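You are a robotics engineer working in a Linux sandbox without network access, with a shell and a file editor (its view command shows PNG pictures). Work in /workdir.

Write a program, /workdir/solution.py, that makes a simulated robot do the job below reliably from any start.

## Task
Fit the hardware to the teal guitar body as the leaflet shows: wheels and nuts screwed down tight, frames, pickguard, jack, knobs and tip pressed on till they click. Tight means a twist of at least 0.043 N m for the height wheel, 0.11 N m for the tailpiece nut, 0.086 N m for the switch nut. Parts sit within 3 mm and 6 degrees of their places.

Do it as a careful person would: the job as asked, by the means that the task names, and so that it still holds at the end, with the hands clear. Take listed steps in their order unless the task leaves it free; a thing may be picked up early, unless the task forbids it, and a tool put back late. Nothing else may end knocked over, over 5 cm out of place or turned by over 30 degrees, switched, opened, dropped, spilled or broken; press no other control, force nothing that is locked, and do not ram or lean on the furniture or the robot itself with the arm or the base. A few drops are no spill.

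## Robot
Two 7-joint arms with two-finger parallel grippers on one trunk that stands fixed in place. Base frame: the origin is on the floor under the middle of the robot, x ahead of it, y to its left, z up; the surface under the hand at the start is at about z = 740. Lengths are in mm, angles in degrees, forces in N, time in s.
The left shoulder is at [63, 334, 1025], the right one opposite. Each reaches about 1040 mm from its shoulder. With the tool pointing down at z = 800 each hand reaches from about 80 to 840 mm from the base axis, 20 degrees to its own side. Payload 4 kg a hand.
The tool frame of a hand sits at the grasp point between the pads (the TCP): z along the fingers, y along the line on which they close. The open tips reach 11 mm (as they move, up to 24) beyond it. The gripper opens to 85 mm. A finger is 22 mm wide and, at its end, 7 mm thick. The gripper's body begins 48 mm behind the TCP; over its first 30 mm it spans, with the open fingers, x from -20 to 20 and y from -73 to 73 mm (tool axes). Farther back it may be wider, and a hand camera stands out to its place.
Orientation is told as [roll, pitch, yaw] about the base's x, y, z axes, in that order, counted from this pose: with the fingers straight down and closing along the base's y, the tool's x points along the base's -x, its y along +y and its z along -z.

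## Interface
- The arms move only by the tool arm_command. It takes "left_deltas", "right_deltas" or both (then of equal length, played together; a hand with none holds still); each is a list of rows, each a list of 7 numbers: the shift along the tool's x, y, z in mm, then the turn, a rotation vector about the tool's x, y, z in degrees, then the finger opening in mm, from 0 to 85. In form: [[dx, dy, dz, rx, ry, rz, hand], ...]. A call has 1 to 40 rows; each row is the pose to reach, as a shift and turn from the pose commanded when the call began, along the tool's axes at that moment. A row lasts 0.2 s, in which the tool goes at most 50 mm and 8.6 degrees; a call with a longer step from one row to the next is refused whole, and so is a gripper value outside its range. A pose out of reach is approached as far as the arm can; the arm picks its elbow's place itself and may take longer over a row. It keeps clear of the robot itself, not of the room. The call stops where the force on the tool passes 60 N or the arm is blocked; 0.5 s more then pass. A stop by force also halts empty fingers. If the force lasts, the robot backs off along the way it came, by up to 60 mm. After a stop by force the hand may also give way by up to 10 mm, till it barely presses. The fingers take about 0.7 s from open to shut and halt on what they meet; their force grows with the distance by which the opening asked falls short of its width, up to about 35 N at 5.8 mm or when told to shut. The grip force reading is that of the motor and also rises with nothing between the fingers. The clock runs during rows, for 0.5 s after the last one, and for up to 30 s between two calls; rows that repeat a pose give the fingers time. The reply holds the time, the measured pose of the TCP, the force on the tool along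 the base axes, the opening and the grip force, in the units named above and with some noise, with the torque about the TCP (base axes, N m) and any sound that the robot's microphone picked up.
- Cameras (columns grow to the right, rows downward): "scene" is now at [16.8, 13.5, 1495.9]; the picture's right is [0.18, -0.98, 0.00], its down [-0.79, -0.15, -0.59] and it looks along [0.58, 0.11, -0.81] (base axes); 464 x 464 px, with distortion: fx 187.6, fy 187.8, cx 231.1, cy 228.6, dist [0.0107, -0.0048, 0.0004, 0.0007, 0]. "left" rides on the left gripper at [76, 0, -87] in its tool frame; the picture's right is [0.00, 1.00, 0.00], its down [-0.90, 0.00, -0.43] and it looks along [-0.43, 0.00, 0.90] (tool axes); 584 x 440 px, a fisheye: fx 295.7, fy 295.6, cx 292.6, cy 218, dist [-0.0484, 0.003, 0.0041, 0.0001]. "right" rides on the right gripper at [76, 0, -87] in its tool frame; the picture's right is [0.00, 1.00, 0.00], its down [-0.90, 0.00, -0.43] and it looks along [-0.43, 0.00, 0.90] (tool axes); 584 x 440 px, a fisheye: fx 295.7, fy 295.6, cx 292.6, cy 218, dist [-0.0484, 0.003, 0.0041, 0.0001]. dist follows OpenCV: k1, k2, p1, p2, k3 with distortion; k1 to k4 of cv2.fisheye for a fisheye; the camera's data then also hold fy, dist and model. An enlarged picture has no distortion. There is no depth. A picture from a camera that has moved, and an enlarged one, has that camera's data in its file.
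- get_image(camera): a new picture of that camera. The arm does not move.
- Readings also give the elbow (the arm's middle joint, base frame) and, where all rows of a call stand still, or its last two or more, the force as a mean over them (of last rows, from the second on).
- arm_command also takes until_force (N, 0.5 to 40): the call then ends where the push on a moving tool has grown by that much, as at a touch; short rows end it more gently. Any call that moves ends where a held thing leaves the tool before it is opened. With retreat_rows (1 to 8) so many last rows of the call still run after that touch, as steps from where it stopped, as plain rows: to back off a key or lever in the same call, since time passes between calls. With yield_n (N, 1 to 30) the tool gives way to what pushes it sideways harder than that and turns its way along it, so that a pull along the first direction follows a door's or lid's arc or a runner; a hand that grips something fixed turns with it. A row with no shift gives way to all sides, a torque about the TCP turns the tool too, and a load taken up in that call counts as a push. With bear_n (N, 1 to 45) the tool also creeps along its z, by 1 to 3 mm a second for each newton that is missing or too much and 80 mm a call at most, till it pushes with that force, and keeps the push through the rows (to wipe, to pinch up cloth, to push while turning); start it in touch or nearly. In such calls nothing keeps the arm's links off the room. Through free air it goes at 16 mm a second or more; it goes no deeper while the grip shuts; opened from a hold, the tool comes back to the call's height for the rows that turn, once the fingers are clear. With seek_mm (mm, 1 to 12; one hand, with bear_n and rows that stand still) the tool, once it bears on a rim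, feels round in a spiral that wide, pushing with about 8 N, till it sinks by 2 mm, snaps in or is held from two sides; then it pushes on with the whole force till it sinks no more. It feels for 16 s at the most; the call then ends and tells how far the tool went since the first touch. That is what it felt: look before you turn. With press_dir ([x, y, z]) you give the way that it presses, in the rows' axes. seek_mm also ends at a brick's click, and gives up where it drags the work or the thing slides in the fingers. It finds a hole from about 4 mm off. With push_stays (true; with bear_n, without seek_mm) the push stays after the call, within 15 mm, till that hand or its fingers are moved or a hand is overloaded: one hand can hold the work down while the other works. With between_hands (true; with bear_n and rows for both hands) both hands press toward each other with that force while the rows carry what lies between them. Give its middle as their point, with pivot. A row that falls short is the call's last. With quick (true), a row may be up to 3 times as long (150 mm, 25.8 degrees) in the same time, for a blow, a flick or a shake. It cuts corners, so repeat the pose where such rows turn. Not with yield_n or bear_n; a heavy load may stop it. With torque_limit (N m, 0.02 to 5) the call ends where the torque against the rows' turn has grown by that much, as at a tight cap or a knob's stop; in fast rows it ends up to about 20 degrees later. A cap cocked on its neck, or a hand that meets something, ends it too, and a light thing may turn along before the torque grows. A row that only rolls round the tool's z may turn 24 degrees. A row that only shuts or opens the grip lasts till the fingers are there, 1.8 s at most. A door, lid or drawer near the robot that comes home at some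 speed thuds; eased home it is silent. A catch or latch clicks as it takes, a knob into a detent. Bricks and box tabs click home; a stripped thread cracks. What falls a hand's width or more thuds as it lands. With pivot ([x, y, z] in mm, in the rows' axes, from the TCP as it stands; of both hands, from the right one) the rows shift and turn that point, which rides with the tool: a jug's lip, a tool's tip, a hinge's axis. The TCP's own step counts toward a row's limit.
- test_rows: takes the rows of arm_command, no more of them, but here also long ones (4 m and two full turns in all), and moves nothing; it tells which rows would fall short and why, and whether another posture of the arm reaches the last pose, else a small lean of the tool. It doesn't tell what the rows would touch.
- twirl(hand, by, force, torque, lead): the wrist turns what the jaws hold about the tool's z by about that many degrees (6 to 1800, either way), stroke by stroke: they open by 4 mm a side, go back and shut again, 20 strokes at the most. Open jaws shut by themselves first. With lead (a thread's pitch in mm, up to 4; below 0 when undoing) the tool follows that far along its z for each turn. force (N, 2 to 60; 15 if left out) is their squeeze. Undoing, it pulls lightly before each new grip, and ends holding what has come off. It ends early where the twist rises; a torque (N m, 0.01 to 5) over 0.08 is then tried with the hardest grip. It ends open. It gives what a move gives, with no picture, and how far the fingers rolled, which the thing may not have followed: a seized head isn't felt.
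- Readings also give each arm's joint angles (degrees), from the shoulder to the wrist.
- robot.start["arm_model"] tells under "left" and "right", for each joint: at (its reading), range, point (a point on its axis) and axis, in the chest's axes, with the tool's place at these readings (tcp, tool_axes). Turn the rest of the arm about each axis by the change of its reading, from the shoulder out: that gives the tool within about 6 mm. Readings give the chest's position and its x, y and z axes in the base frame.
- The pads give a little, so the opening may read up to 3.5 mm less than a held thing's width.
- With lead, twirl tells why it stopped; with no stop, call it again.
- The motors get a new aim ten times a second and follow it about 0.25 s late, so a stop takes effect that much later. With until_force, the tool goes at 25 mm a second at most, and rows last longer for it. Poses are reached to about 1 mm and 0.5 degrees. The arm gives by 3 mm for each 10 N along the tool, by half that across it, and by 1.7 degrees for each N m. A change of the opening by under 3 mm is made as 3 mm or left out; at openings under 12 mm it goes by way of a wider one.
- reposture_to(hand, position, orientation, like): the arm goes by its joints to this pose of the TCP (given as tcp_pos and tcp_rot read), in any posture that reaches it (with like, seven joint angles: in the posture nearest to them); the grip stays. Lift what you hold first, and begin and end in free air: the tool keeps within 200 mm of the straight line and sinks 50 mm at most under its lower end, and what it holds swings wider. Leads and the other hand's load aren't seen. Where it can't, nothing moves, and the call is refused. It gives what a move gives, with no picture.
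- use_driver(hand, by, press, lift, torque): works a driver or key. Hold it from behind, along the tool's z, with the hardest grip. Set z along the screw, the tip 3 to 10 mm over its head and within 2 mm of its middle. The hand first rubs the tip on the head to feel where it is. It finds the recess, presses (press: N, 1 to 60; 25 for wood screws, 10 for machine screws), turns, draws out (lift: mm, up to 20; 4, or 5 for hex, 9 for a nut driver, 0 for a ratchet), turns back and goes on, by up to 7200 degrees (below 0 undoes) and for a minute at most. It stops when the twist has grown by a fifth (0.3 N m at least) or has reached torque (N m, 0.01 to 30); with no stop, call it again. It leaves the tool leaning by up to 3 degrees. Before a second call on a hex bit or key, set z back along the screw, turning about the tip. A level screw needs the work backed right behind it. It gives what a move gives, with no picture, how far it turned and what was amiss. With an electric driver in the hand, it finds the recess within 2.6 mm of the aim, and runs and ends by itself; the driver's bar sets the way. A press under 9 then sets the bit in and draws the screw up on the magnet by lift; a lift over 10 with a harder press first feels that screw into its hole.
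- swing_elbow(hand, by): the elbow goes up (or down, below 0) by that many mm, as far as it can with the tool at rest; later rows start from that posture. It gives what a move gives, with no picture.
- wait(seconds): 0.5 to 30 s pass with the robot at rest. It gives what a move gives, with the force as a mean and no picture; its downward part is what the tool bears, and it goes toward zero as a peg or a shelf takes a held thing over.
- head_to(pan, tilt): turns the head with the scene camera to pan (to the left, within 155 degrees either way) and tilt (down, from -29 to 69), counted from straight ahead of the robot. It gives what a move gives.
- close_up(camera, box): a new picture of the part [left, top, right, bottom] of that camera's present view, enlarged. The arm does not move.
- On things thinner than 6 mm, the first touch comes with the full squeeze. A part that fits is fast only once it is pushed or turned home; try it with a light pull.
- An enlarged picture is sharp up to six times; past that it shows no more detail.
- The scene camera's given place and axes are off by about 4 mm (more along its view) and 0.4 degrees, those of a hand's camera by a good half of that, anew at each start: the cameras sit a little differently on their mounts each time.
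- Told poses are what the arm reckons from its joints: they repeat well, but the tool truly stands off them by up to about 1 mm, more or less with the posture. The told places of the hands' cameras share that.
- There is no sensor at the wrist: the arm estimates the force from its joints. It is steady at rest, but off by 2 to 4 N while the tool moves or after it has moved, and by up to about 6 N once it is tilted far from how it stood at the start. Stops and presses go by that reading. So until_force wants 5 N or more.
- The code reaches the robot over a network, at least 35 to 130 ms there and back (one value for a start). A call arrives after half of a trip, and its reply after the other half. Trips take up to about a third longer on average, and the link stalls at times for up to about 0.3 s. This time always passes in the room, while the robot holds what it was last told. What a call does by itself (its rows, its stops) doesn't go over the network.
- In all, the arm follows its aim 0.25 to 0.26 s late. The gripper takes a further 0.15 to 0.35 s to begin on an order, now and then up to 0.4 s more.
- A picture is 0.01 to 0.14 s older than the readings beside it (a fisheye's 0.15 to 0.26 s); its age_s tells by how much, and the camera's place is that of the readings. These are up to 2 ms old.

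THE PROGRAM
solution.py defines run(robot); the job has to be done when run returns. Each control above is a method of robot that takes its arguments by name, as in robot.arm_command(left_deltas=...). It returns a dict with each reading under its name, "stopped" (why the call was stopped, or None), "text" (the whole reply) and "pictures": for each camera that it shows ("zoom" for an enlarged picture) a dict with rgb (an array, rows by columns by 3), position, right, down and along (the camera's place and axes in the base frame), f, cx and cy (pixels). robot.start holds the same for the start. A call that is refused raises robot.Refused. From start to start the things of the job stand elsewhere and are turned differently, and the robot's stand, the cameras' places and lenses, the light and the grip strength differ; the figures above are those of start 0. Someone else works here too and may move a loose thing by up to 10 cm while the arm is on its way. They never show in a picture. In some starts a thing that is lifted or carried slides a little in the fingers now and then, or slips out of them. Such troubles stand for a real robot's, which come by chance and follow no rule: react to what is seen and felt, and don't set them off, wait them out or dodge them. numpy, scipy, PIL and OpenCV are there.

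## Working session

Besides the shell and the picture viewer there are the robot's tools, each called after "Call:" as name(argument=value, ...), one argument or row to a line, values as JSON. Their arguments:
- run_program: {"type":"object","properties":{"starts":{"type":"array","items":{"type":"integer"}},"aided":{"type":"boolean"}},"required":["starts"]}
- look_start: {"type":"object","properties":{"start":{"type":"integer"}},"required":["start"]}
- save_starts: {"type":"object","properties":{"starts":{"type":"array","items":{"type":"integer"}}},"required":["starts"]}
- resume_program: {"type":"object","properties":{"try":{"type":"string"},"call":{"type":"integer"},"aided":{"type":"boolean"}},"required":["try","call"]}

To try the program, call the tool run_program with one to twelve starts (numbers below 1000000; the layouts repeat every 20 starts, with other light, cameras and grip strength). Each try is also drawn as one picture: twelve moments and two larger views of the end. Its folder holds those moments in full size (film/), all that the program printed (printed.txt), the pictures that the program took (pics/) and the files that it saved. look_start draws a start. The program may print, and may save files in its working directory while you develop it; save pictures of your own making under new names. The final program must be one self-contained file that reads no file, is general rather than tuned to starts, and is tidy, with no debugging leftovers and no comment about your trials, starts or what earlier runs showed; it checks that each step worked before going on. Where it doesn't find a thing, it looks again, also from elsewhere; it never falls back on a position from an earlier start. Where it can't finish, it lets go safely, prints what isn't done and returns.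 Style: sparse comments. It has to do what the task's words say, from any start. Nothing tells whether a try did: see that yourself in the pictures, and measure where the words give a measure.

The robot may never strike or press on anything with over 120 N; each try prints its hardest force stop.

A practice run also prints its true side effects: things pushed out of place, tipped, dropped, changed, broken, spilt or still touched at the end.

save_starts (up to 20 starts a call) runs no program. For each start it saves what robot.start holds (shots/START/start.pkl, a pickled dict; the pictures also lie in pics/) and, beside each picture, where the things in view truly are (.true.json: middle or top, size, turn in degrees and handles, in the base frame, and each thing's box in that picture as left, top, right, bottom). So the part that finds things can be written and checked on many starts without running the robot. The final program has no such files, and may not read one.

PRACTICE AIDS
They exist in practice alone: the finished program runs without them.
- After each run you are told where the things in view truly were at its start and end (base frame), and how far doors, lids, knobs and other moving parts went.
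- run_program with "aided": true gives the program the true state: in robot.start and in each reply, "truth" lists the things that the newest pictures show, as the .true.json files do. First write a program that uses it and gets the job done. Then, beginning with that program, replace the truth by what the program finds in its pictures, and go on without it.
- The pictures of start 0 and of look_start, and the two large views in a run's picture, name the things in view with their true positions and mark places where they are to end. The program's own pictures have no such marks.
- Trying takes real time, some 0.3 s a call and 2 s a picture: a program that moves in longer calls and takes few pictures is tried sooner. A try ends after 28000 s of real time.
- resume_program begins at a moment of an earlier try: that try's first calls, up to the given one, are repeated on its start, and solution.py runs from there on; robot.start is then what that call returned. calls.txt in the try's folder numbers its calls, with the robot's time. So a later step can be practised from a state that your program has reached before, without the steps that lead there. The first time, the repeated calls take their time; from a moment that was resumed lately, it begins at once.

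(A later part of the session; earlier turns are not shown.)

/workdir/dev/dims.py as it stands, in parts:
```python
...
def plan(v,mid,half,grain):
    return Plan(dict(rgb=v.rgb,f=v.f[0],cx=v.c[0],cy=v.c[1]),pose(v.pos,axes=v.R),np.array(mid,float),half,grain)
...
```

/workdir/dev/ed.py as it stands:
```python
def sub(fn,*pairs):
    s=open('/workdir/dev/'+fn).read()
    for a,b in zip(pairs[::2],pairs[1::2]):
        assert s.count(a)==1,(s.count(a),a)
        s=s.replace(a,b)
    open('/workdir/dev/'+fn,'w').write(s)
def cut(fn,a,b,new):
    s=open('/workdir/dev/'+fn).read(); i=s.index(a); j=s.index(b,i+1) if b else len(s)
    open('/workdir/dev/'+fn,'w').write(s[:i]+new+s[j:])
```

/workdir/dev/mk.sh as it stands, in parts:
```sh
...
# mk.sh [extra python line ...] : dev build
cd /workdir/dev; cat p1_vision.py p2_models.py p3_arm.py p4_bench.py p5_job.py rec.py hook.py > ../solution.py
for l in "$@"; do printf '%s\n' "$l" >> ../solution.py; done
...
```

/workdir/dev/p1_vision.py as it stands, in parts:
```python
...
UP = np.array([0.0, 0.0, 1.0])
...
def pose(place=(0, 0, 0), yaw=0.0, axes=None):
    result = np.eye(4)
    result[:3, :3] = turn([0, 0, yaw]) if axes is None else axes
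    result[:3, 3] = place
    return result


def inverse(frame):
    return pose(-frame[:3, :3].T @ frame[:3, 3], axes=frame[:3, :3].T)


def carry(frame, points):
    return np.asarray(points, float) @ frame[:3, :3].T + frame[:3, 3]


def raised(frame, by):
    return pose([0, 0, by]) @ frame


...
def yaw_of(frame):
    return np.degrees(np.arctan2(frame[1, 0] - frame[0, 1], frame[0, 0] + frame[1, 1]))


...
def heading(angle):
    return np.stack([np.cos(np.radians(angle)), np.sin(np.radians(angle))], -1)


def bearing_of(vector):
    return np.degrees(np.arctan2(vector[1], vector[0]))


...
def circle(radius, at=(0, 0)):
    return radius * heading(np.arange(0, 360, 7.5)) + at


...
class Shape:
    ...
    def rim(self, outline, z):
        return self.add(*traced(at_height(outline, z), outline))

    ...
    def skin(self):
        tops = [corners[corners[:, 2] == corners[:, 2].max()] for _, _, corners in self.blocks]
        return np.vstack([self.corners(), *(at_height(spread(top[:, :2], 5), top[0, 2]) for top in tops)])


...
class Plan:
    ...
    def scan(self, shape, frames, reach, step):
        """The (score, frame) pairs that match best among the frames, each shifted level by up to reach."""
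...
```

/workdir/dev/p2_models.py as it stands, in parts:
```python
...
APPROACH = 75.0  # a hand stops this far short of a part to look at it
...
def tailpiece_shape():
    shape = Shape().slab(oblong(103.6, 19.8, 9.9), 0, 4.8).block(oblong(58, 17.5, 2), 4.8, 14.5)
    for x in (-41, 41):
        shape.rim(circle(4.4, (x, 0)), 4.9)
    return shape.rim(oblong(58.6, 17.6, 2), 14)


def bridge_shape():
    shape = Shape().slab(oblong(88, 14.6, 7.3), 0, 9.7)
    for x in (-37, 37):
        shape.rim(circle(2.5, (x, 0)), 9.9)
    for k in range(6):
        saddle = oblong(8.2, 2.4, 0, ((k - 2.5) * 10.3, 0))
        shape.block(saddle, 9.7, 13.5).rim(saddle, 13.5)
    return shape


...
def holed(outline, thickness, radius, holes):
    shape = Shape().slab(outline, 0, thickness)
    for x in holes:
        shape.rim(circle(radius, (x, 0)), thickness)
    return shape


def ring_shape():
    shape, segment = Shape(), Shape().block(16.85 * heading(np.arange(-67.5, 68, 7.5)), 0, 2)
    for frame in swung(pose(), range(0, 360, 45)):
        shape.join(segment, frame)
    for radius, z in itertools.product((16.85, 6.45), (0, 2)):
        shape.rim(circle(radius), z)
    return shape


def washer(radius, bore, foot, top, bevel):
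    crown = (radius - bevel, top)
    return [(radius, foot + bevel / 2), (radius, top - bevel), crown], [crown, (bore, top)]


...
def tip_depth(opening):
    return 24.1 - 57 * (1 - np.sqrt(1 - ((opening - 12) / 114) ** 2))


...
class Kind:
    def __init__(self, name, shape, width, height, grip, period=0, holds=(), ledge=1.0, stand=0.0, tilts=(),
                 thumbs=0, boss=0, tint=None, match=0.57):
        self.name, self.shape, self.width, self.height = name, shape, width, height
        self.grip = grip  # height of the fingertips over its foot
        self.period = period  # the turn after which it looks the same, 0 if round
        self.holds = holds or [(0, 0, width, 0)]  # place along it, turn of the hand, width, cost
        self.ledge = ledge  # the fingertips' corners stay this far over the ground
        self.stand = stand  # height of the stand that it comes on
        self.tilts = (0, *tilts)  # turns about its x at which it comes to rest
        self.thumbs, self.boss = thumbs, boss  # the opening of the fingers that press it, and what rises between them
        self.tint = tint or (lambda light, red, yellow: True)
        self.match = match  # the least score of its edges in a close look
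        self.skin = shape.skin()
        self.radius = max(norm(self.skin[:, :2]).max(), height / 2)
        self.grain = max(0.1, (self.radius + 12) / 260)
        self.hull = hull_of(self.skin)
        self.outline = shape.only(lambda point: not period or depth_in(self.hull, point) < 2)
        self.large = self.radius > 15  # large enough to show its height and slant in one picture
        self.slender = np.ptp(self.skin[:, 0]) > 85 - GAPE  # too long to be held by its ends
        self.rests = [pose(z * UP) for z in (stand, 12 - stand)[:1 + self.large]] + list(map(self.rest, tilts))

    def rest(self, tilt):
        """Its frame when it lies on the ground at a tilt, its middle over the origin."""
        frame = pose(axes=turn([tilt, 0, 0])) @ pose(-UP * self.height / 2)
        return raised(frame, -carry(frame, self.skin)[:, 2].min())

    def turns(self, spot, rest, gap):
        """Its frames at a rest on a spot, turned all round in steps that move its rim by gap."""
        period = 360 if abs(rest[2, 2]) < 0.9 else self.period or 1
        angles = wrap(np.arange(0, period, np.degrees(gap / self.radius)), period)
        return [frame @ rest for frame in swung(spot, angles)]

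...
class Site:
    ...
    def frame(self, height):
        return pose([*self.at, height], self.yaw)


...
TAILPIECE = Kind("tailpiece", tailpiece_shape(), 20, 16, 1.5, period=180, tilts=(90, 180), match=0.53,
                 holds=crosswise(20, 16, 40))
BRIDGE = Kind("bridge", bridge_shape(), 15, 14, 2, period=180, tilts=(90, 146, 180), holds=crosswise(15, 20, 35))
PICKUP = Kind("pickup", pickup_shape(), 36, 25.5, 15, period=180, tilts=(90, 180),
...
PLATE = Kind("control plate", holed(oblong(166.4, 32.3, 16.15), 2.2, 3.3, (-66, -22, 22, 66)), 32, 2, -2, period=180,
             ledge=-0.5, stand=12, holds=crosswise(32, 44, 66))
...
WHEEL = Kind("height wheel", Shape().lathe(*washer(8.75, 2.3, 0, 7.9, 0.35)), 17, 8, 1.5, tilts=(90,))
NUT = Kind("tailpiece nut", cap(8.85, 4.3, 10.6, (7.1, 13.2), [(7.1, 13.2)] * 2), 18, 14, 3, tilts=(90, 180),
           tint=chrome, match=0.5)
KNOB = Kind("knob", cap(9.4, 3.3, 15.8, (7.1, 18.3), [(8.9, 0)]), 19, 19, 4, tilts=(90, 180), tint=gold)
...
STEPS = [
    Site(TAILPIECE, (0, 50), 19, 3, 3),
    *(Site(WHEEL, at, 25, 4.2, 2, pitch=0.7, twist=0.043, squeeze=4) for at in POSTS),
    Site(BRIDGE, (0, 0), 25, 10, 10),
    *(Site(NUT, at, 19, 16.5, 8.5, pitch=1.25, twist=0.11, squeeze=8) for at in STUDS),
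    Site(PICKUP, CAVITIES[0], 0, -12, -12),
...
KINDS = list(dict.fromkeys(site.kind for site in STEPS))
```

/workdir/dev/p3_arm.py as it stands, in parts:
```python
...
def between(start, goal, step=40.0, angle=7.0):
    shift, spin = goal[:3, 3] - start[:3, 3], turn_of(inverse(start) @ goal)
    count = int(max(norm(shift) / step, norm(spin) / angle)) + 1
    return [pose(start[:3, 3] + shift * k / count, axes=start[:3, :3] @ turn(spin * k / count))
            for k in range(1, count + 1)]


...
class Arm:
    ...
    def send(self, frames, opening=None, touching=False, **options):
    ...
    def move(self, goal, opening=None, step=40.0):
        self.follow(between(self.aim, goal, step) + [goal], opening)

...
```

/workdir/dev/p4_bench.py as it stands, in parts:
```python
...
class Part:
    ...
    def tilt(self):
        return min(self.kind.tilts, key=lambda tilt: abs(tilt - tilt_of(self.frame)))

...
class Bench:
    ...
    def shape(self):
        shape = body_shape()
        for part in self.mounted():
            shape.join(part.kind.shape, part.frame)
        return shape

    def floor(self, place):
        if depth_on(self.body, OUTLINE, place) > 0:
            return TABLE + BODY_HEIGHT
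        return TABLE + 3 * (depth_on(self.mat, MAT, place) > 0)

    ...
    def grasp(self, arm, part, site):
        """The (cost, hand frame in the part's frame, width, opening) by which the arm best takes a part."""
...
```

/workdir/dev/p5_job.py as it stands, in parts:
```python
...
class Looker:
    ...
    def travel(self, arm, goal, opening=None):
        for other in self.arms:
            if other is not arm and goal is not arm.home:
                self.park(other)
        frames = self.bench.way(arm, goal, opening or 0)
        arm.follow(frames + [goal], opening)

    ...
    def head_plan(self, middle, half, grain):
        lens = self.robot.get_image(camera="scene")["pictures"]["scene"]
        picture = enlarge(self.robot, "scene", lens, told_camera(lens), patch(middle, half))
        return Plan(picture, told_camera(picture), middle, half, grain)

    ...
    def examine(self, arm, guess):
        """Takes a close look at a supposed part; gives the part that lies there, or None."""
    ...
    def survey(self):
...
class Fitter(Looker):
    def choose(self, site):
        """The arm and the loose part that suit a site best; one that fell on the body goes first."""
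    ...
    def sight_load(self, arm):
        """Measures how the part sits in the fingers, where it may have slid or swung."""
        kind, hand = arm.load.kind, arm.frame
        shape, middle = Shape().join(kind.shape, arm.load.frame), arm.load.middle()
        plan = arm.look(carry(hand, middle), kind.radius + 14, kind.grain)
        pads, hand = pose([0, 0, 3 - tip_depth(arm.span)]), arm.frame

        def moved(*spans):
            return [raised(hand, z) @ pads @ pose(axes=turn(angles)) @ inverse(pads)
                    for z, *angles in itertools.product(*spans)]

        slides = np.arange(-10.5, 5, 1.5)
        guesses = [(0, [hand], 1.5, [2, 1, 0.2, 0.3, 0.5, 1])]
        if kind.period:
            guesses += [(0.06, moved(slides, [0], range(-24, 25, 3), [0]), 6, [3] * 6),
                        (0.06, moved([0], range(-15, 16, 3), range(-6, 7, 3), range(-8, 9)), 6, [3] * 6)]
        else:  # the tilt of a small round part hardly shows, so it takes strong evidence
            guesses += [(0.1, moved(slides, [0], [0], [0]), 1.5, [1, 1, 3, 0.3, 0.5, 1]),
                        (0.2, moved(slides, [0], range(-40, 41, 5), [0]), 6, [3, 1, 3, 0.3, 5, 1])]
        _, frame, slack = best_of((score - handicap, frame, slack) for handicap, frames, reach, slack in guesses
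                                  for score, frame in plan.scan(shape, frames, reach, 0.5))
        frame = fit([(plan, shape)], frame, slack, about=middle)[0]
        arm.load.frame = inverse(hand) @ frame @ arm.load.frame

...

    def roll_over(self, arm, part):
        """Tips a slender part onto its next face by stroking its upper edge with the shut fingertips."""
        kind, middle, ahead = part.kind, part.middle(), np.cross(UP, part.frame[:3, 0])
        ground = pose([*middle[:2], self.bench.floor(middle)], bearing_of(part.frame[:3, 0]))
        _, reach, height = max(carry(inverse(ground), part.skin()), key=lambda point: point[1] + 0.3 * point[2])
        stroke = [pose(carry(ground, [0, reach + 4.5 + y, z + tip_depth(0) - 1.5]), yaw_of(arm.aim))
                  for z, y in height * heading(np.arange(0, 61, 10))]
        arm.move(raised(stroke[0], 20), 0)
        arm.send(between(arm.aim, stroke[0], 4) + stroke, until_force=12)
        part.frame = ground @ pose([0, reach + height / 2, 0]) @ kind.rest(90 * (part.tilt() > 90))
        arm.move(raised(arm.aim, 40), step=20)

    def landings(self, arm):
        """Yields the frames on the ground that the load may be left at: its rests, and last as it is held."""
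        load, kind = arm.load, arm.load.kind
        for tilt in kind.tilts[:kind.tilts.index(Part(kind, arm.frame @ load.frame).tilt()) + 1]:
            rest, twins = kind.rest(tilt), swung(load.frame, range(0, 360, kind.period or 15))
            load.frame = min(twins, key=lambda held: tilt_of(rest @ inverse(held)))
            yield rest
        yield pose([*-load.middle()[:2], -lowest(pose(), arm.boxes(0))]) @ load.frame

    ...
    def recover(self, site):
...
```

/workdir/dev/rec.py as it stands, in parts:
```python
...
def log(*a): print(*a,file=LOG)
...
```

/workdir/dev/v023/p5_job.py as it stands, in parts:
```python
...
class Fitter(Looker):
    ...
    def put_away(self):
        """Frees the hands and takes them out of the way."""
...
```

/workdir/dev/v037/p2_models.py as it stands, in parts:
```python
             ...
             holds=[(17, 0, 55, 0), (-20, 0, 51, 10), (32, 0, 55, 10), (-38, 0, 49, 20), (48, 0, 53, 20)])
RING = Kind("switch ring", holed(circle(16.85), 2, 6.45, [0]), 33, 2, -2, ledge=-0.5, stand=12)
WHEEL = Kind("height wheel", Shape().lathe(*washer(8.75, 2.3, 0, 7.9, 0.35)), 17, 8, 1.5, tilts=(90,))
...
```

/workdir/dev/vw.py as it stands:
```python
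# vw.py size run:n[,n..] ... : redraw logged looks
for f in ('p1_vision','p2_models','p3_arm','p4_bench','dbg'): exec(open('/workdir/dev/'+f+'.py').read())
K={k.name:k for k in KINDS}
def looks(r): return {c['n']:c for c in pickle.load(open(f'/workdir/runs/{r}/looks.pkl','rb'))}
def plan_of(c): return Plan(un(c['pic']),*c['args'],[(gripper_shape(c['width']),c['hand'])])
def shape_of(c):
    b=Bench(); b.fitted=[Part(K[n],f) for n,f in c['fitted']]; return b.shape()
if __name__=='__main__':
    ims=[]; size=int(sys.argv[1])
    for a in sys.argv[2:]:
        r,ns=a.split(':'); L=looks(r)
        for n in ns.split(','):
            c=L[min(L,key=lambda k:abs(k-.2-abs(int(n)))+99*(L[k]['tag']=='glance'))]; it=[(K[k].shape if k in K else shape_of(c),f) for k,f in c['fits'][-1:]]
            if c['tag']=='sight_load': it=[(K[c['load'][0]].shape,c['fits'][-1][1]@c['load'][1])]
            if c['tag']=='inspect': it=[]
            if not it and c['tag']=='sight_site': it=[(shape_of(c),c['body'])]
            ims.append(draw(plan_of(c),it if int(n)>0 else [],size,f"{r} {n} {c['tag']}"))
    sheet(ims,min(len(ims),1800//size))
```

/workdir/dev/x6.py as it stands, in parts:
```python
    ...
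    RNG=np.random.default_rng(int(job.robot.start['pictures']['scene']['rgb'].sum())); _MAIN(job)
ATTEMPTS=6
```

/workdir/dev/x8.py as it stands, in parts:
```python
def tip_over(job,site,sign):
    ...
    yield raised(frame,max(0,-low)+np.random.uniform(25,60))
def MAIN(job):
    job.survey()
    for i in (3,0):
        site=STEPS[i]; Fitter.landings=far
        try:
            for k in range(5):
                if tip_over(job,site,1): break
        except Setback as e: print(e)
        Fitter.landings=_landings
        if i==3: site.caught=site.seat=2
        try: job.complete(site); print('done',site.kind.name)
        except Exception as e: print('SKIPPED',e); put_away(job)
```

```bash
cd /workdir/dev && python3 - <<'E'
from ed import *
cut('p2_models.py','def ring_shape','def washer','')
sub('p2_models.py','ring_shape()','holed(circle(16.85), 2, 6.45, [0])')
sub('p5_job.py','[(0.1, moved(slides','[(0.02 if kind.large else 0.1, moved(slides')
E
cat > x9.py <<'E'
exec(open('/workdir/dev/x8.py').read().split('def MAIN')[0])
Fitter.roll_over=lambda *a:None
def true_tilt(job,arm,kind):
    job.robot.get_image(camera=arm.side)
    return [t['tilt'] for t in NEW if kind.name in t['name'] and 'nut' not in t['name']]
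def stroke(job,arm,part,m,v):
    kind,middle=part.kind,part.middle()
    ground=pose([*middle[:2],job.bench.floor(middle)],bearing_of(part.frame[:3,0])); pts=carry(inverse(ground),part.skin())
    if m=='S':
        _,reach,height=max(pts,key=lambda p:p[1]+.3*p[2])
        path=[(reach+v+y,z-1.5) for z,y in height*heading(np.arange(0,61,10))]
    elif m=='T':
        _,reach,height=max(pts,key=lambda p:.2*p[1]+p[2]); _,py,_=max(pts,key=lambda p:.2*p[1]-p[2])
        r=np.hypot(reach-py,height); a=np.degrees(np.arctan2(reach-py,height))
        path=[(py+v+y,z-1.5) for z,y in r*heading(a+np.arange(0,61,10))]
    else:
        top=pts[:,2].max(); back=pts[pts[:,2]>top-v-1,1].min()
        path=[(back-10+y,top-v+z) for y,z in ((0,0),(3,0),(6,1.5),(9,2.5),(12,3),(15,3.5),(18,4),(21,4),(24,4))]
    fr=[pose(carry(ground,[0,y,z+tip_depth(0)]),yaw_of(arm.aim)) for y,z in path]
    arm.move(raised(fr[0],20),0)
    st=arm.send(between(arm.aim,fr[0],4)+fr,until_force=12)
    arm.move(raised(arm.aim,70),40,step=20)
    return bool(st)
def MAIN(job):
    KINDS[:]=[k for k in KINDS if k in(TAILPIECE,BRIDGE,PLATE,KNOB,NUT,WHEEL)]
    job.survey(); Fitter.landings=far
    rng=np.random.default_rng(int(job.robot.start['pictures']['scene']['rgb'].sum()))
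    M=[('P',4),('S',2.5),('T',0),('S',0.5),('P',6),('S',-1.5)]; k=rng.integers(6); b=job.bench
    for i in itertools.cycle((3,0,3)):
        site=STEPS[i]; kind=site.kind
        for n in range(7):
            if time.time()-T0>1300: return put_away(job)
            try:
                job.recover(site); arm,part=job.choose(site)
                if not part.tilt():
                    if n>3: break
                    tip_over(job,site,1); continue
                _,hold,_,_=b.grasp(arm,part,site); job.travel(arm,part.frame@hold@pose(APPROACH*UP),40)
                f=job.examine(arm,part); part.frame=f.frame if f else part.frame
                t0=true_tilt(job,arm,kind); k+=1; st=stroke(job,arm,part,*M[k%6])
                log('TRIAL',kind.name,part.tilt(),t0,M[k%6],st,true_tilt(job,arm,kind))
                b.loose.remove(part); arm.lost=part
            except Setback as e: log('OOPS',e)
E
./mk.sh "$(cat x9.py)"
```

```text
(no output)
```

Call:
run_program(
  starts=[159,149,148,153,156],
  aided=true,
)

```text
start 159: the program ran to its end; ended at 879 s after 422 calls; force stops 0; side effects: none; picture: runs/046_start159/film.png
truly, at the start (base frame, mm): cream pickup middle [409.0, -124.0, 753.0], turned 111.0 degrees; black pickup middle [453.0, -228.0, 753.0], turned 118.0 degrees; guitar bridge middle [494.0, 461.0, 747.0], turned 2.0 degrees; tailpiece middle [546.0, 448.0, 748.0], turned -180.0 degrees; control plate middle [650.0, 542.0, 753.0], turned -89.0 degrees; switch ring middle [635.0, -290.0, 753.0], turned -64.0 degrees; pickup frame middle [579.0, -121.0, 744.0], turned 51.0 degrees; pickup frame middle [758.0, -262.0, 744.0], turned -154.0 degrees; height wheel middle [507.0, 568.0, 744.0], turned -137.0 degrees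; tailpiece nut middle [545.0, 630.0, 747.0], turned -1.0 degrees; height wheel middle [707.0, 446.0, 744.0], turned 110.0 degrees; tailpiece nut middle [619.0, 424.0, 747.0], turned -20.0 degrees; gold dome knob middle [465.0, 572.0, 749.0], turned 141.0 degrees; gold dome knob middle [389.0, 462.0, 749.0], turned 15.0 degrees; gold dome knob middle [455.0, 639.0, 749.0], turned -61.0 degrees; gold dome knob middle [455.0, 506.0, 749.0], turned -152.0 degrees
truly, at the end (base frame, mm): cream pickup middle [409.0, -124.0, 753.0], turned 111.0 degrees; black pickup middle [453.0, -228.0, 753.0], turned 118.0 degrees; guitar bridge middle [549.0, 571.0, 747.0], turned 117.0 degrees; tailpiece middle [550.0, 472.0, 748.0], turned -62.0 degrees; control plate middle [650.0, 542.0, 753.0], turned -89.0 degrees; switch ring middle [635.0, -290.0, 753.0], turned -64.0 degrees; pickup frame middle [579.0, -121.0, 744.0], turned 51.0 degrees; pickup frame middle [758.0, -262.0, 744.0], turned -154.0 degrees; height wheel middle [506.0, 569.0, 744.0], turned -137.0 degrees; tailpiece nut middle [545.0, 630.0, 747.0], turned -1.0 degrees; height wheel middle [707.0, 446.0, 744.0], turned 110.0 degrees; tailpiece nut middle [619.0, 424.0, 747.0], turned -20.0 degrees; gold dome knob middle [465.0, 572.0, 749.0], turned 141.0 degrees; gold dome knob middle [389.0, 462.0, 749.0], turned 15.0 degrees; gold dome knob middle [455.0, 639.0, 749.0], turned -61.0 degrees; gold dome knob middle [455.0, 506.0, 749.0], turned -152.0 degrees
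[('guitar bridge', 0)] ['bridge[566.5 552.8 740. ]']
[('tailpiece', 180)] ['tailpiece[551.7 468.5 752. ]']
FAILED

start 149: the program ran to its end; ended at 1153 s after 466 calls; force stops 0; side effects: none; picture: runs/046_start149/film.png
truly, at the start (base frame, mm): cream pickup middle [415.0, -266.0, 753.0], turned -179.0 degrees; black pickup middle [344.0, -254.0, 753.0], turned -176.0 degrees; guitar bridge middle [480.0, 604.0, 747.0], turned -7.0 degrees; tailpiece middle [357.0, 528.0, 748.0], turned -85.0 degrees; control plate middle [621.0, 502.0, 753.0], turned -60.0 degrees; switch ring middle [712.0, -207.0, 753.0], turned -109.0 degrees; pickup frame middle [490.0, -162.0, 744.0], turned -87.0 degrees; pickup frame middle [521.0, -246.0, 744.0], turned -60.0 degrees; height wheel middle [535.0, 591.0, 744.0], turned 116.0 degrees; tailpiece nut middle [486.0, 531.0, 747.0], turned -169.0 degrees; height wheel middle [363.0, 476.0, 744.0], turned -100.0 degrees; tailpiece nut middle [354.0, 438.0, 747.0], turned 107.0 degrees; gold dome knob middle [710.0, 544.0, 749.0], turned -86.0 degrees; gold dome knob middle [528.0, 407.0, 749.0], turned 31.0 degrees; gold dome knob middle [445.0, 454.0, 749.0], turned -117.0 degrees; gold dome knob middle [401.0, 428.0, 749.0], turned -146.0 degrees
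truly, at the end (base frame, mm): cream pickup middle [415.0, -266.0, 753.0], turned -179.0 degrees; black pickup middle [344.0, -254.0, 753.0], turned -176.0 degrees; guitar bridge middle [532.0, 459.0, 747.0], turned -170.0 degrees; tailpiece middle [431.0, 546.0, 748.0], turned -53.0 degrees; control plate middle [623.0, 503.0, 753.0], turned -60.0 degrees; switch ring middle [712.0, -207.0, 753.0], turned -109.0 degrees; pickup frame middle [490.0, -162.0, 744.0], turned -87.0 degrees; pickup frame middle [521.0, -246.0, 744.0], turned -60.0 degrees; height wheel middle [535.0, 591.0, 744.0], turned 116.0 degrees; tailpiece nut middle [486.0, 531.0, 747.0], turned -169.0 degrees; height wheel middle [363.0, 476.0, 744.0], turned -100.0 degrees; tailpiece nut middle [354.0, 438.0, 747.0], turned 107.0 degrees; gold dome knob middle [710.0, 544.0, 749.0], turned -86.0 degrees; gold dome knob middle [486.0, 488.0, 749.0], turned 64.0 degrees; gold dome knob middle [445.0, 454.0, 749.0], turned -117.0 degrees; gold dome knob middle [401.0, 428.0, 749.0], turned -146.0 degrees
[('guitar bridge', 167)] ['bridge[593.8 455.5 753.5]/180/79']
[('tailpiece', 0)] ['tailpiece[446.  558.2 740. ]']
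[('tailpiece', 0)] ['tailpiece[449.8 543.  740. ]']
[('tailpiece', 0)] ['tailpiece[421.3 529.8 740. ]']
[('tailpiece', 0)] ['tailpiece[429.6 545.  740. ]']
[('guitar bridge', 0)] ['bridge[542.8 511.6 740. ]']
[('guitar bridge', 90)] ['bridge[435.6 550.7 753.5]/180/33']

start 148: the program ran to its end; ended at 1010 s after 484 calls; force stops 0; side effects: none; picture: runs/046_start148/film.png
truly, at the start (base frame, mm): cream pickup middle [465.0, -269.0, 753.0], turned -175.0 degrees; black pickup middle [399.0, -387.0, 753.0], turned -114.0 degrees; guitar bridge middle [686.0, 513.0, 747.0], turned -126.0 degrees; tailpiece middle [506.0, 328.0, 748.0], turned 0.0 degrees; control plate middle [778.0, 293.0, 753.0], turned -94.0 degrees; switch ring middle [742.0, -410.0, 753.0], turned -65.0 degrees; pickup frame middle [553.0, -289.0, 744.0], turned -92.0 degrees; pickup frame middle [516.0, -387.0, 744.0], turned -87.0 degrees; height wheel middle [580.0, 360.0, 744.0], turned -113.0 degrees; tailpiece nut middle [498.0, 500.0, 747.0], turned -36.0 degrees; height wheel middle [409.0, 576.0, 744.0], turned -171.0 degrees; tailpiece nut middle [429.0, 400.0, 747.0], turned -179.0 degrees; gold dome knob middle [480.0, 428.0, 749.0], turned -90.0 degrees; gold dome knob middle [445.0, 315.0, 749.0], turned 175.0 degrees; gold dome knob middle [597.0, 405.0, 749.0], turned -109.0 degrees; gold dome knob middle [374.0, 283.0, 749.0], turned -149.0 degrees
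truly, at the end (base frame, mm): cream pickup middle [465.0, -269.0, 753.0], turned -175.0 degrees; black pickup middle [399.0, -387.0, 753.0], turned -114.0 degrees; guitar bridge middle [580.0, 369.0, 747.0], turned 51.0 degrees; tailpiece middle [548.0, 347.0, 748.0], turned -123.0 degrees; control plate middle [778.0, 293.0, 753.0], turned -94.0 degrees; switch ring middle [742.0, -410.0, 753.0], turned -65.0 degrees; pickup frame middle [553.0, -289.0, 744.0], turned -92.0 degrees; pickup frame middle [516.0, -387.0, 744.0], turned -87.0 degrees; height wheel middle [577.0, 351.0, 744.0], turned -111.0 degrees; tailpiece nut middle [429.0, 400.0, 747.0], turned -179.0 degrees; gold dome knob middle [480.0, 428.0, 749.0], turned -90.0 degrees; gold dome knob middle [445.0, 315.0, 749.0], turned 175.0 degrees; gold dome knob middle [559.0, 365.0, 749.0], turned -115.0 degrees; gold dome knob middle [374.0, 283.0, 749.0], turned -149.0 degrees; switch nut middle [735.0, -476.0, 744.0], turned 113.0 degrees; switch tip middle [551.0, -446.0, 749.0], turned -160.0 degrees
[('guitar bridge', 146)] ['bridge[605.7 404.2 752.1]/146/146']
[('tailpiece', 0)] ['tailpiece[548.3 277.3 740. ]']
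[('tailpiece', 0)] ['tailpiece[548.1 282.  740. ]']
[('tailpiece', 99)] ['tailpiece[555.  352.7 749.9]/90/-12']

start 153: the program ran to its end; ended at 1207 s after 603 calls; force stops 0; side effects: none; picture: runs/046_start153/film.png
truly, at the start (base frame, mm): cream pickup middle [399.0, -397.0, 753.0], turned -82.0 degrees; black pickup middle [379.0, -266.0, 753.0], turned -172.0 degrees; guitar bridge middle [544.0, 562.0, 747.0], turned -160.0 degrees; tailpiece middle [547.0, 367.0, 748.0], turned -146.0 degrees; control plate middle [659.0, 457.0, 753.0], turned -77.0 degrees; switch ring middle [654.0, -373.0, 753.0], turned -117.0 degrees; pickup frame middle [593.0, -225.0, 744.0], turned -96.0 degrees; pickup frame middle [475.0, -300.0, 744.0], turned 102.0 degrees; height wheel middle [727.0, 359.0, 744.0], turned 72.0 degrees; tailpiece nut middle [395.0, 619.0, 747.0], turned -79.0 degrees; height wheel middle [837.0, 446.0, 744.0], turned 173.0 degrees; tailpiece nut middle [478.0, 339.0, 747.0], turned -20.0 degrees; gold dome knob middle [493.0, 582.0, 749.0], turned -42.0 degrees; gold dome knob middle [536.0, 468.0, 749.0], turned -156.0 degrees; gold dome knob middle [363.0, 187.0, 749.0], turned 11.0 degrees; gold dome knob middle [415.0, 509.0, 749.0], turned 53.0 degrees
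truly, at the end (base frame, mm): 
[('guitar bridge', 0)] ['bridge[550.  603.5 740. ]']
[('guitar bridge', 90)] ['bridge[549.7 528.4 747.3]/90/15']
[('tailpiece', 180)] ['tailpiece[531.1 341.3 754.5]/180/-26']
[('tailpiece', 0)] ['tailpiece[544.4 365.4 740. ]']
[('guitar bridge', 0)] ['bridge[544.6 544.7 740. ]']
[('guitar bridge', 90)] ['bridge[547.7 588.3 747.3]/90/-1']
[('guitar bridge', 0)] ['bridge[547.4 618.8 740. ]']
[('guitar bridge', 90)] ['bridge[562.7 474.3 747.3]/90/179']
[('tailpiece', 180)] ['tailpiece[555.9 396.7 752. ]']
FAILED

start 156: the program ran to its end; ended at 1013 s after 483 calls; force stops 0; side effects: none; picture: runs/046_start156/film.png
truly, at the start (base frame, mm): cream pickup middle [456.0, -258.0, 753.0], turned 122.0 degrees; black pickup middle [436.0, -350.0, 753.0], turned -157.0 degrees; guitar bridge middle [411.0, 385.0, 747.0], turned 68.0 degrees; tailpiece middle [555.0, 541.0, 748.0], turned -94.0 degrees; control plate middle [646.0, 435.0, 753.0], turned -89.0 degrees; switch ring middle [759.0, -375.0, 753.0], turned -82.0 degrees; pickup frame middle [553.0, -230.0, 744.0], turned -93.0 degrees; pickup frame middle [543.0, -352.0, 744.0], turned 93.0 degrees; height wheel middle [460.0, 337.0, 744.0], turned 80.0 degrees; tailpiece nut middle [802.0, 346.0, 747.0], turned -38.0 degrees; height wheel middle [738.0, 369.0, 744.0], turned 16.0 degrees; tailpiece nut middle [694.0, 331.0, 747.0], turned -168.0 degrees; gold dome knob middle [742.0, 157.0, 749.0], turned 10.0 degrees; gold dome knob middle [541.0, 327.0, 749.0], turned 165.0 degrees; gold dome knob middle [446.0, 531.0, 749.0], turned -105.0 degrees; gold dome knob middle [591.0, 466.0, 749.0], turned -112.0 degrees
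truly, at the end (base frame, mm): cream pickup middle [456.0, -258.0, 753.0], turned 122.0 degrees; black pickup middle [436.0, -350.0, 753.0], turned -157.0 degrees; guitar bridge middle [445.0, 333.0, 747.0], turned -77.0 degrees; tailpiece middle [503.0, 472.0, 748.0], turned 151.0 degrees; control plate middle [646.0, 435.0, 753.0], turned -89.0 degrees; switch ring middle [759.0, -375.0, 753.0], turned -82.0 degrees; pickup frame middle [553.0, -230.0, 744.0], turned -93.0 degrees; pickup frame middle [543.0, -352.0, 744.0], turned 93.0 degrees; height wheel middle [463.0, 317.0, 744.0], turned 78.0 degrees; tailpiece nut middle [802.0, 346.0, 747.0], turned -38.0 degrees; gold dome knob middle [541.0, 327.0, 749.0], turned 165.0 degrees; gold dome knob middle [446.0, 531.0, 749.0], turned -105.0 degrees; gold dome knob middle [591.0, 466.0, 749.0], turned -112.0 degrees; switch nut middle [367.0, -269.0, 744.0], turned -39.0 degrees; switch tip middle [553.0, -412.0, 749.0], turned -174.0 degrees; output jack middle [374.0, -377.0, 751.0], turned -73.0 degrees
[('guitar bridge', 146)] ['bridge[439.5 407.  753.5]/180/5']
[('tailpiece', 0)] ['tailpiece[534.3 452.  740. ]']
[('tailpiece', 180)] ['tailpiece[503.9 470.6 754.5]/180/61']
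[('guitar bridge', 146)] ['bridge[442.8 347.6 752.1]/146/-169']
```

```bash
cd /workdir/runs; grep -E '^(TRIAL|OOPS)' 046*/log.txt | sed 's/046_start//; s/.log.txt:/ /' | sort -k3,4 -k6,7
```

```text
149 TRIAL bridge 146 [146] ('P', 4) False [90]
156 TRIAL bridge 146 [146] ('P', 4) False [90]
156 TRIAL bridge 146 [146] ('P', 6) False [146]
156 TRIAL bridge 146 [146] ('P', 6) False [146]
149 TRIAL bridge 146 [146] ('S', -1.5) True [146]
156 TRIAL bridge 146 [146] ('S', -1.5) True [146]
156 TRIAL bridge 146 [146] ('S', -1.5) True [146]
159 TRIAL bridge 146 [146] ('S', -1.5) True [146]
156 TRIAL bridge 146 [146] ('S', 0.5) False [146]
148 TRIAL bridge 146 [146] ('T', 0) False [90]
156 TRIAL bridge 146 [146] ('T', 0) False [146]
149 TRIAL bridge 180 [167] ('P', 6) False [146]
159 TRIAL bridge 180 [176] ('P', 6) False [146]
159 TRIAL bridge 180 [176] ('S', 0.5) False [176]
159 TRIAL bridge 180 [176] ('S', 2.5) False [176]
159 TRIAL bridge 180 [176] ('T', 0) False [176]
148 TRIAL bridge 90 [90] ('P', 4) False [90]
148 TRIAL bridge 90 [90] ('P', 4) False [90]
153 TRIAL bridge 90 [90] ('P', 4) False [90]
153 TRIAL bridge 90 [90] ('P', 4) False [90]
148 TRIAL bridge 90 [90] ('P', 6) False [90]
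153 TRIAL bridge 90 [90] ('P', 6) False [90]
148 TRIAL bridge 90 [90] ('S', -1.5) True [90]
148 TRIAL bridge 90 [90] ('S', -1.5) True [90]
153 TRIAL bridge 90 [90] ('S', -1.5) True [90]
148 TRIAL bridge 90 [90] ('S', 0.5) True [90]
153 TRIAL bridge 90 [90] ('S', 0.5) False [0]
148 TRIAL bridge 90 [90] ('S', 2.5) True [90]
148 TRIAL bridge 90 [90] ('S', 2.5) True [90]
149 TRIAL bridge 90 [90] ('S', 2.5) False [0]
153 TRIAL bridge 90 [90] ('S', 2.5) False [0]
153 TRIAL bridge 90 [90] ('S', 2.5) False [0]
156 TRIAL bridge 90 [90] ('S', 2.5) False [0]
149 OOPS no hand can get at the bridge
149 OOPS no hand can get at the bridge
156 OOPS no hand can get at the tailpiece
156 TRIAL tailpiece 0 [180] ('S', 0.5) False [180]
153 TRIAL tailpiece 0 [180] ('T', 0) False [180]
156 TRIAL tailpiece 0 [180] ('T', 0) False [180]
148 TRIAL tailpiece 90 [101] ('P', 6) False [180]
148 TRIAL tailpiece 90 [99] ('S', 0.5) True [101]
148 TRIAL tailpiece 90 [99] ('T', 0) True [99]
159 OOPS the bridge slipped from the fingers
153 OOPS the tailpiece slipped from the fingers
```

```bash
cd /workdir/runs; for s in 159 153; do grep -A40 '^Traceback' 046_start$s/log.txt | grep -v '\^\^' | tail -14 | cut -c1-150; done; grep -B6 'TRIAL tailpiece 0' 046_start15[36]/log.txt | grep -E 'LOOK|TRIAL' | cut -c1-170; grep -E 'EXAM tailpiece\[' -B1 046_start156/log.txt | tail -24 | cut -c1-140
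```

```text
Traceback (most recent call last):
  File "solution.py", line 1870, in run
    MAIN(JOB); log('END OK')
  File "solution.py", line 1923, in MAIN
    tip_over(job,site,1); continue
  File "<string>", line 8, in tip_over
  File "<string>", line 8, in <genexpr>
AttributeError: 'NoneType' object has no attribute 'frame'

real 1242.9429712295532 fitted 0 missing ['tailpiece']
Traceback (most recent call last):
  File "solution.py", line 1870, in run
    MAIN(JOB); log('END OK')
  File "solution.py", line 1923, in MAIN
    tip_over(job,site,1); continue
  File "<string>", line 8, in tip_over
  File "<string>", line 8, in <genexpr>
AttributeError: 'NoneType' object has no attribute 'frame'

real 1409.5473847389221 fitted 0 missing []
046_start153/log.txt-  LOOK 205 examine taice:0.81 taice:0.81 fit 0.28 tone [0.08 0.2  0.17] trust 0.71 nov 0.83 slant 0
046_start153/log.txt:TRIAL tailpiece 0 [180] ('T', 0) False [180]
046_start156/log.txt-  LOOK 271 examine taice:0.82 taice:0.82 fit 0.08 tone [-0.04  0.13  0.11] trust 0.66 nov 0.95 slant 0
046_start156/log.txt:TRIAL tailpiece 0 [180] ('T', 0) False [180]
046_start156/log.txt-  LOOK 412 examine taice:0.82 taice:0.82 fit 0.24 tone [-0.02  0.13  0.11] trust 0.48 nov 0.96 slant 0
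046_start156/log.txt:TRIAL tailpiece 0 [180] ('S', 0.5) False [180]
  EXAM tailpiece[525.1 465.1 740. ] -> None
  LOOK 403 examine taice:0.41 taice:0.33
  EXAM tailpiece[336.  370.5 752. ] -> None
  LOOK 404 examine taice:0.51 taice:0.29
  EXAM tailpiece[521.9 637.4 740. ] -> None
--
  LOOK 408 examine taice:0.29 taice:0.25
  EXAM tailpiece[623.8 445.2 752. ] -> None
  LOOK 409 examine taice:0.53 taice:0.30
  EXAM tailpiece[587.4 636.5 740. ] -> None
--
  LOOK 412 examine taice:0.82 taice:0.82 fit 0.24 tone [-0.02  0.13  0.11] trust 0.48 nov 0.96 slant 0
  EXAM tailpiece[504.  470.9 754.5]/180/61 -> tailpiece[502.8 471.9 752. ]
--
  LOOK 427 examine taice:0.85 taice:0.79 fit 0.10 tone [0.66 0.   0.02] trust 0.41 nov 0.96 slant 0
  EXAM tailpiece[504.3 471.9 752. ] -> tailpiece[503.8 471.3 752. ]
  LOOK 428 examine taice:0.73 taice:0.72 fit 0.19 tone [-0.21  0.25  0.18] trust 0.36 nov 0.83 slant 0
  EXAM tailpiece[443.4 446.4 752. ] -> tailpiece[432.3 454.6 740. ]
  LOOK 429 examine taice:0.63 taice:0.62 fit 0.01 tone [-0.16  0.36  0.35] trust 0.32 nov 0.64 slant 180
  EXAM tailpiece[484.8 476.4 752. ] -> tailpiece[486.6 482.7 754.5]/180/61
  LOOK 430 examine taice:0.75 taice:0.73 fit 0.01 tone [-0.09  0.2   0.15] trust 0.36 nov 0.93 slant 90
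  EXAM tailpiece[448.4 451.8 749.9]/90/-171 -> tailpiece[444.4 450.2 749.9]/90/-172
  LOOK 431 examine taice:0.87 taice:0.87 fit 0.41 tone [ 0.71 -0.    0.04] trust 0.54 nov 0.96 slant 8
  EXAM tailpiece[515.7 476.1 749.9]/90/59 -> tailpiece[503.6 471.7 753. ]
```

```bash
cd /workdir/dev && python3 - <<'E'
from ed import *
sub('p2_models.py',"for z in (stand, 12 - stand)[:1 + self.large]]","for z in dict.fromkeys((stand, 0))]",
'''    for x in (-41, 41):
        shape.rim(circle(4.4, (x, 0)), 4.9)''','''    for x, z in itertools.product((-41, 41), (0, 4.9)):
        shape.rim(circle(4.4, (x, 0)), z)''',
'''    for x in (-37, 37):
        shape.rim(circle(2.5, (x, 0)), 9.9)''','''    for x, z in itertools.product((-37, 37), (0, 9.9)):
        shape.rim(circle(2.5, (x, 0)), z)''')
cut('p5_job.py','    def roll_over','    def landings','''    def roll_over(self, arm, part):
        """Tips a slender part onto its next face by stroking its upper edge with the shut fingertips."""
        kind, middle = part.kind, part.middle()
        ground = pose([*middle[:2], self.bench.floor(middle)], bearing_of(part.frame[:3, 0]))
        _, reach, height = carry(inverse(ground), part.skin()).max(0)
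        if kind is BRIDGE and part.tilt() > 90:  # it rocks on its saddles, so a push will do
            path = [(y - 18, height - 4 + np.clip(y / 3 - 1, 0, 4)) for y in range(0, 25, 3)]
        else:
            path = [(reach + 2.5 + y, z - 1.5) for z, y in height * heading(np.arange(0, 61, 10))]
        stroke = [pose(carry(ground, [0, y, z + tip_depth(0)]), yaw_of(arm.aim)) for y, z in path]
        arm.move(raised(stroke[0], 20), 0)
        arm.send(between(arm.aim, stroke[0], 4) + stroke, until_force=15)
        part.frame = ground @ pose([0, reach + height / 2, 0]) @ kind.rest(90 * (part.tilt() > 90))
        arm.move(raised(arm.aim, 40), step=20)

''')
E
cat > tl.py <<'E'
exec(open('vw.py').read().split("if __name")[0])
for d,n,k in [('046_start153',205,TAILPIECE),('046_start156',271,TAILPIECE),('046_start156',412,TAILPIECE),('046_start156',431,TAILPIECE),('043_start149',169,BRIDGE),('043_start149',232,BRIDGE),('043_start149',244,BRIDGE),('043_start149',305,BRIDGE),('045_start159',288,BRIDGE),('045_start159',315,BRIDGE),('045_start159',268,BRIDGE)]:
    c=looks(d)[n]; plan=plan_of(c); m=c['args'][1]
    print(d,n,k.name,[round(plan.scan(k.shape,k.turns(pose([*m[:2],740]),r,1.2),12,.5+k.radius/150)[0][0],2) for r in k.rests])
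E
python3 tl.py
```

```text
046_start153 205 tailpiece [0.54, 0.52, 0.83]
046_start156 271 tailpiece [0.56, 0.49, 0.83]
046_start156 412 tailpiece [0.58, 0.5, 0.85]
046_start156 431 tailpiece [0.49, 0.51, 0.47]
043_start149 169 bridge [0.39, 0.59, 0.67, 0.57]
043_start149 232 bridge [0.4, 0.56, 0.71, 0.78]
043_start149 244 bridge [0.38, 0.61, 0.7, 0.61]
043_start149 305 bridge [0.4, 0.52, 0.72, 0.79]
045_start159 288 bridge [0.52, 0.83, 0.47, 0.53]
045_start159 315 bridge [0.46, 0.78, 0.4, 0.53]
045_start159 268 bridge [0.87, 0.73, 0.58, 0.81]
```

```bash
cd /workdir/dev && python3 - <<'E'
from ed import *
sub('p2_models.py',"tilts=(90, 146, 180), holds","tilts=(90, 146), holds")
E
sed -i 's/^ATTEMPTS=6/ATTEMPTS=8/' x6.py; timeout 500 python3 fake.py 103 2>&1 | tail -8 | cut -c1-220; ./mk.sh "$(cat x6.py)"
```

```text
     lay tilt 0 moved 41 z 787
     lay tilt 90 moved 46 z 749
     lay tilt 0 moved 39 z 740
     lay tilt 0 moved 49 z 740
   pickup right dist 276 cost 29 tilt 12 w 68 along 0
     lay tilt 90 moved 108 z 758
     lay tilt 0 moved 186 z 740
103 9 sim 822 cpu 20
```

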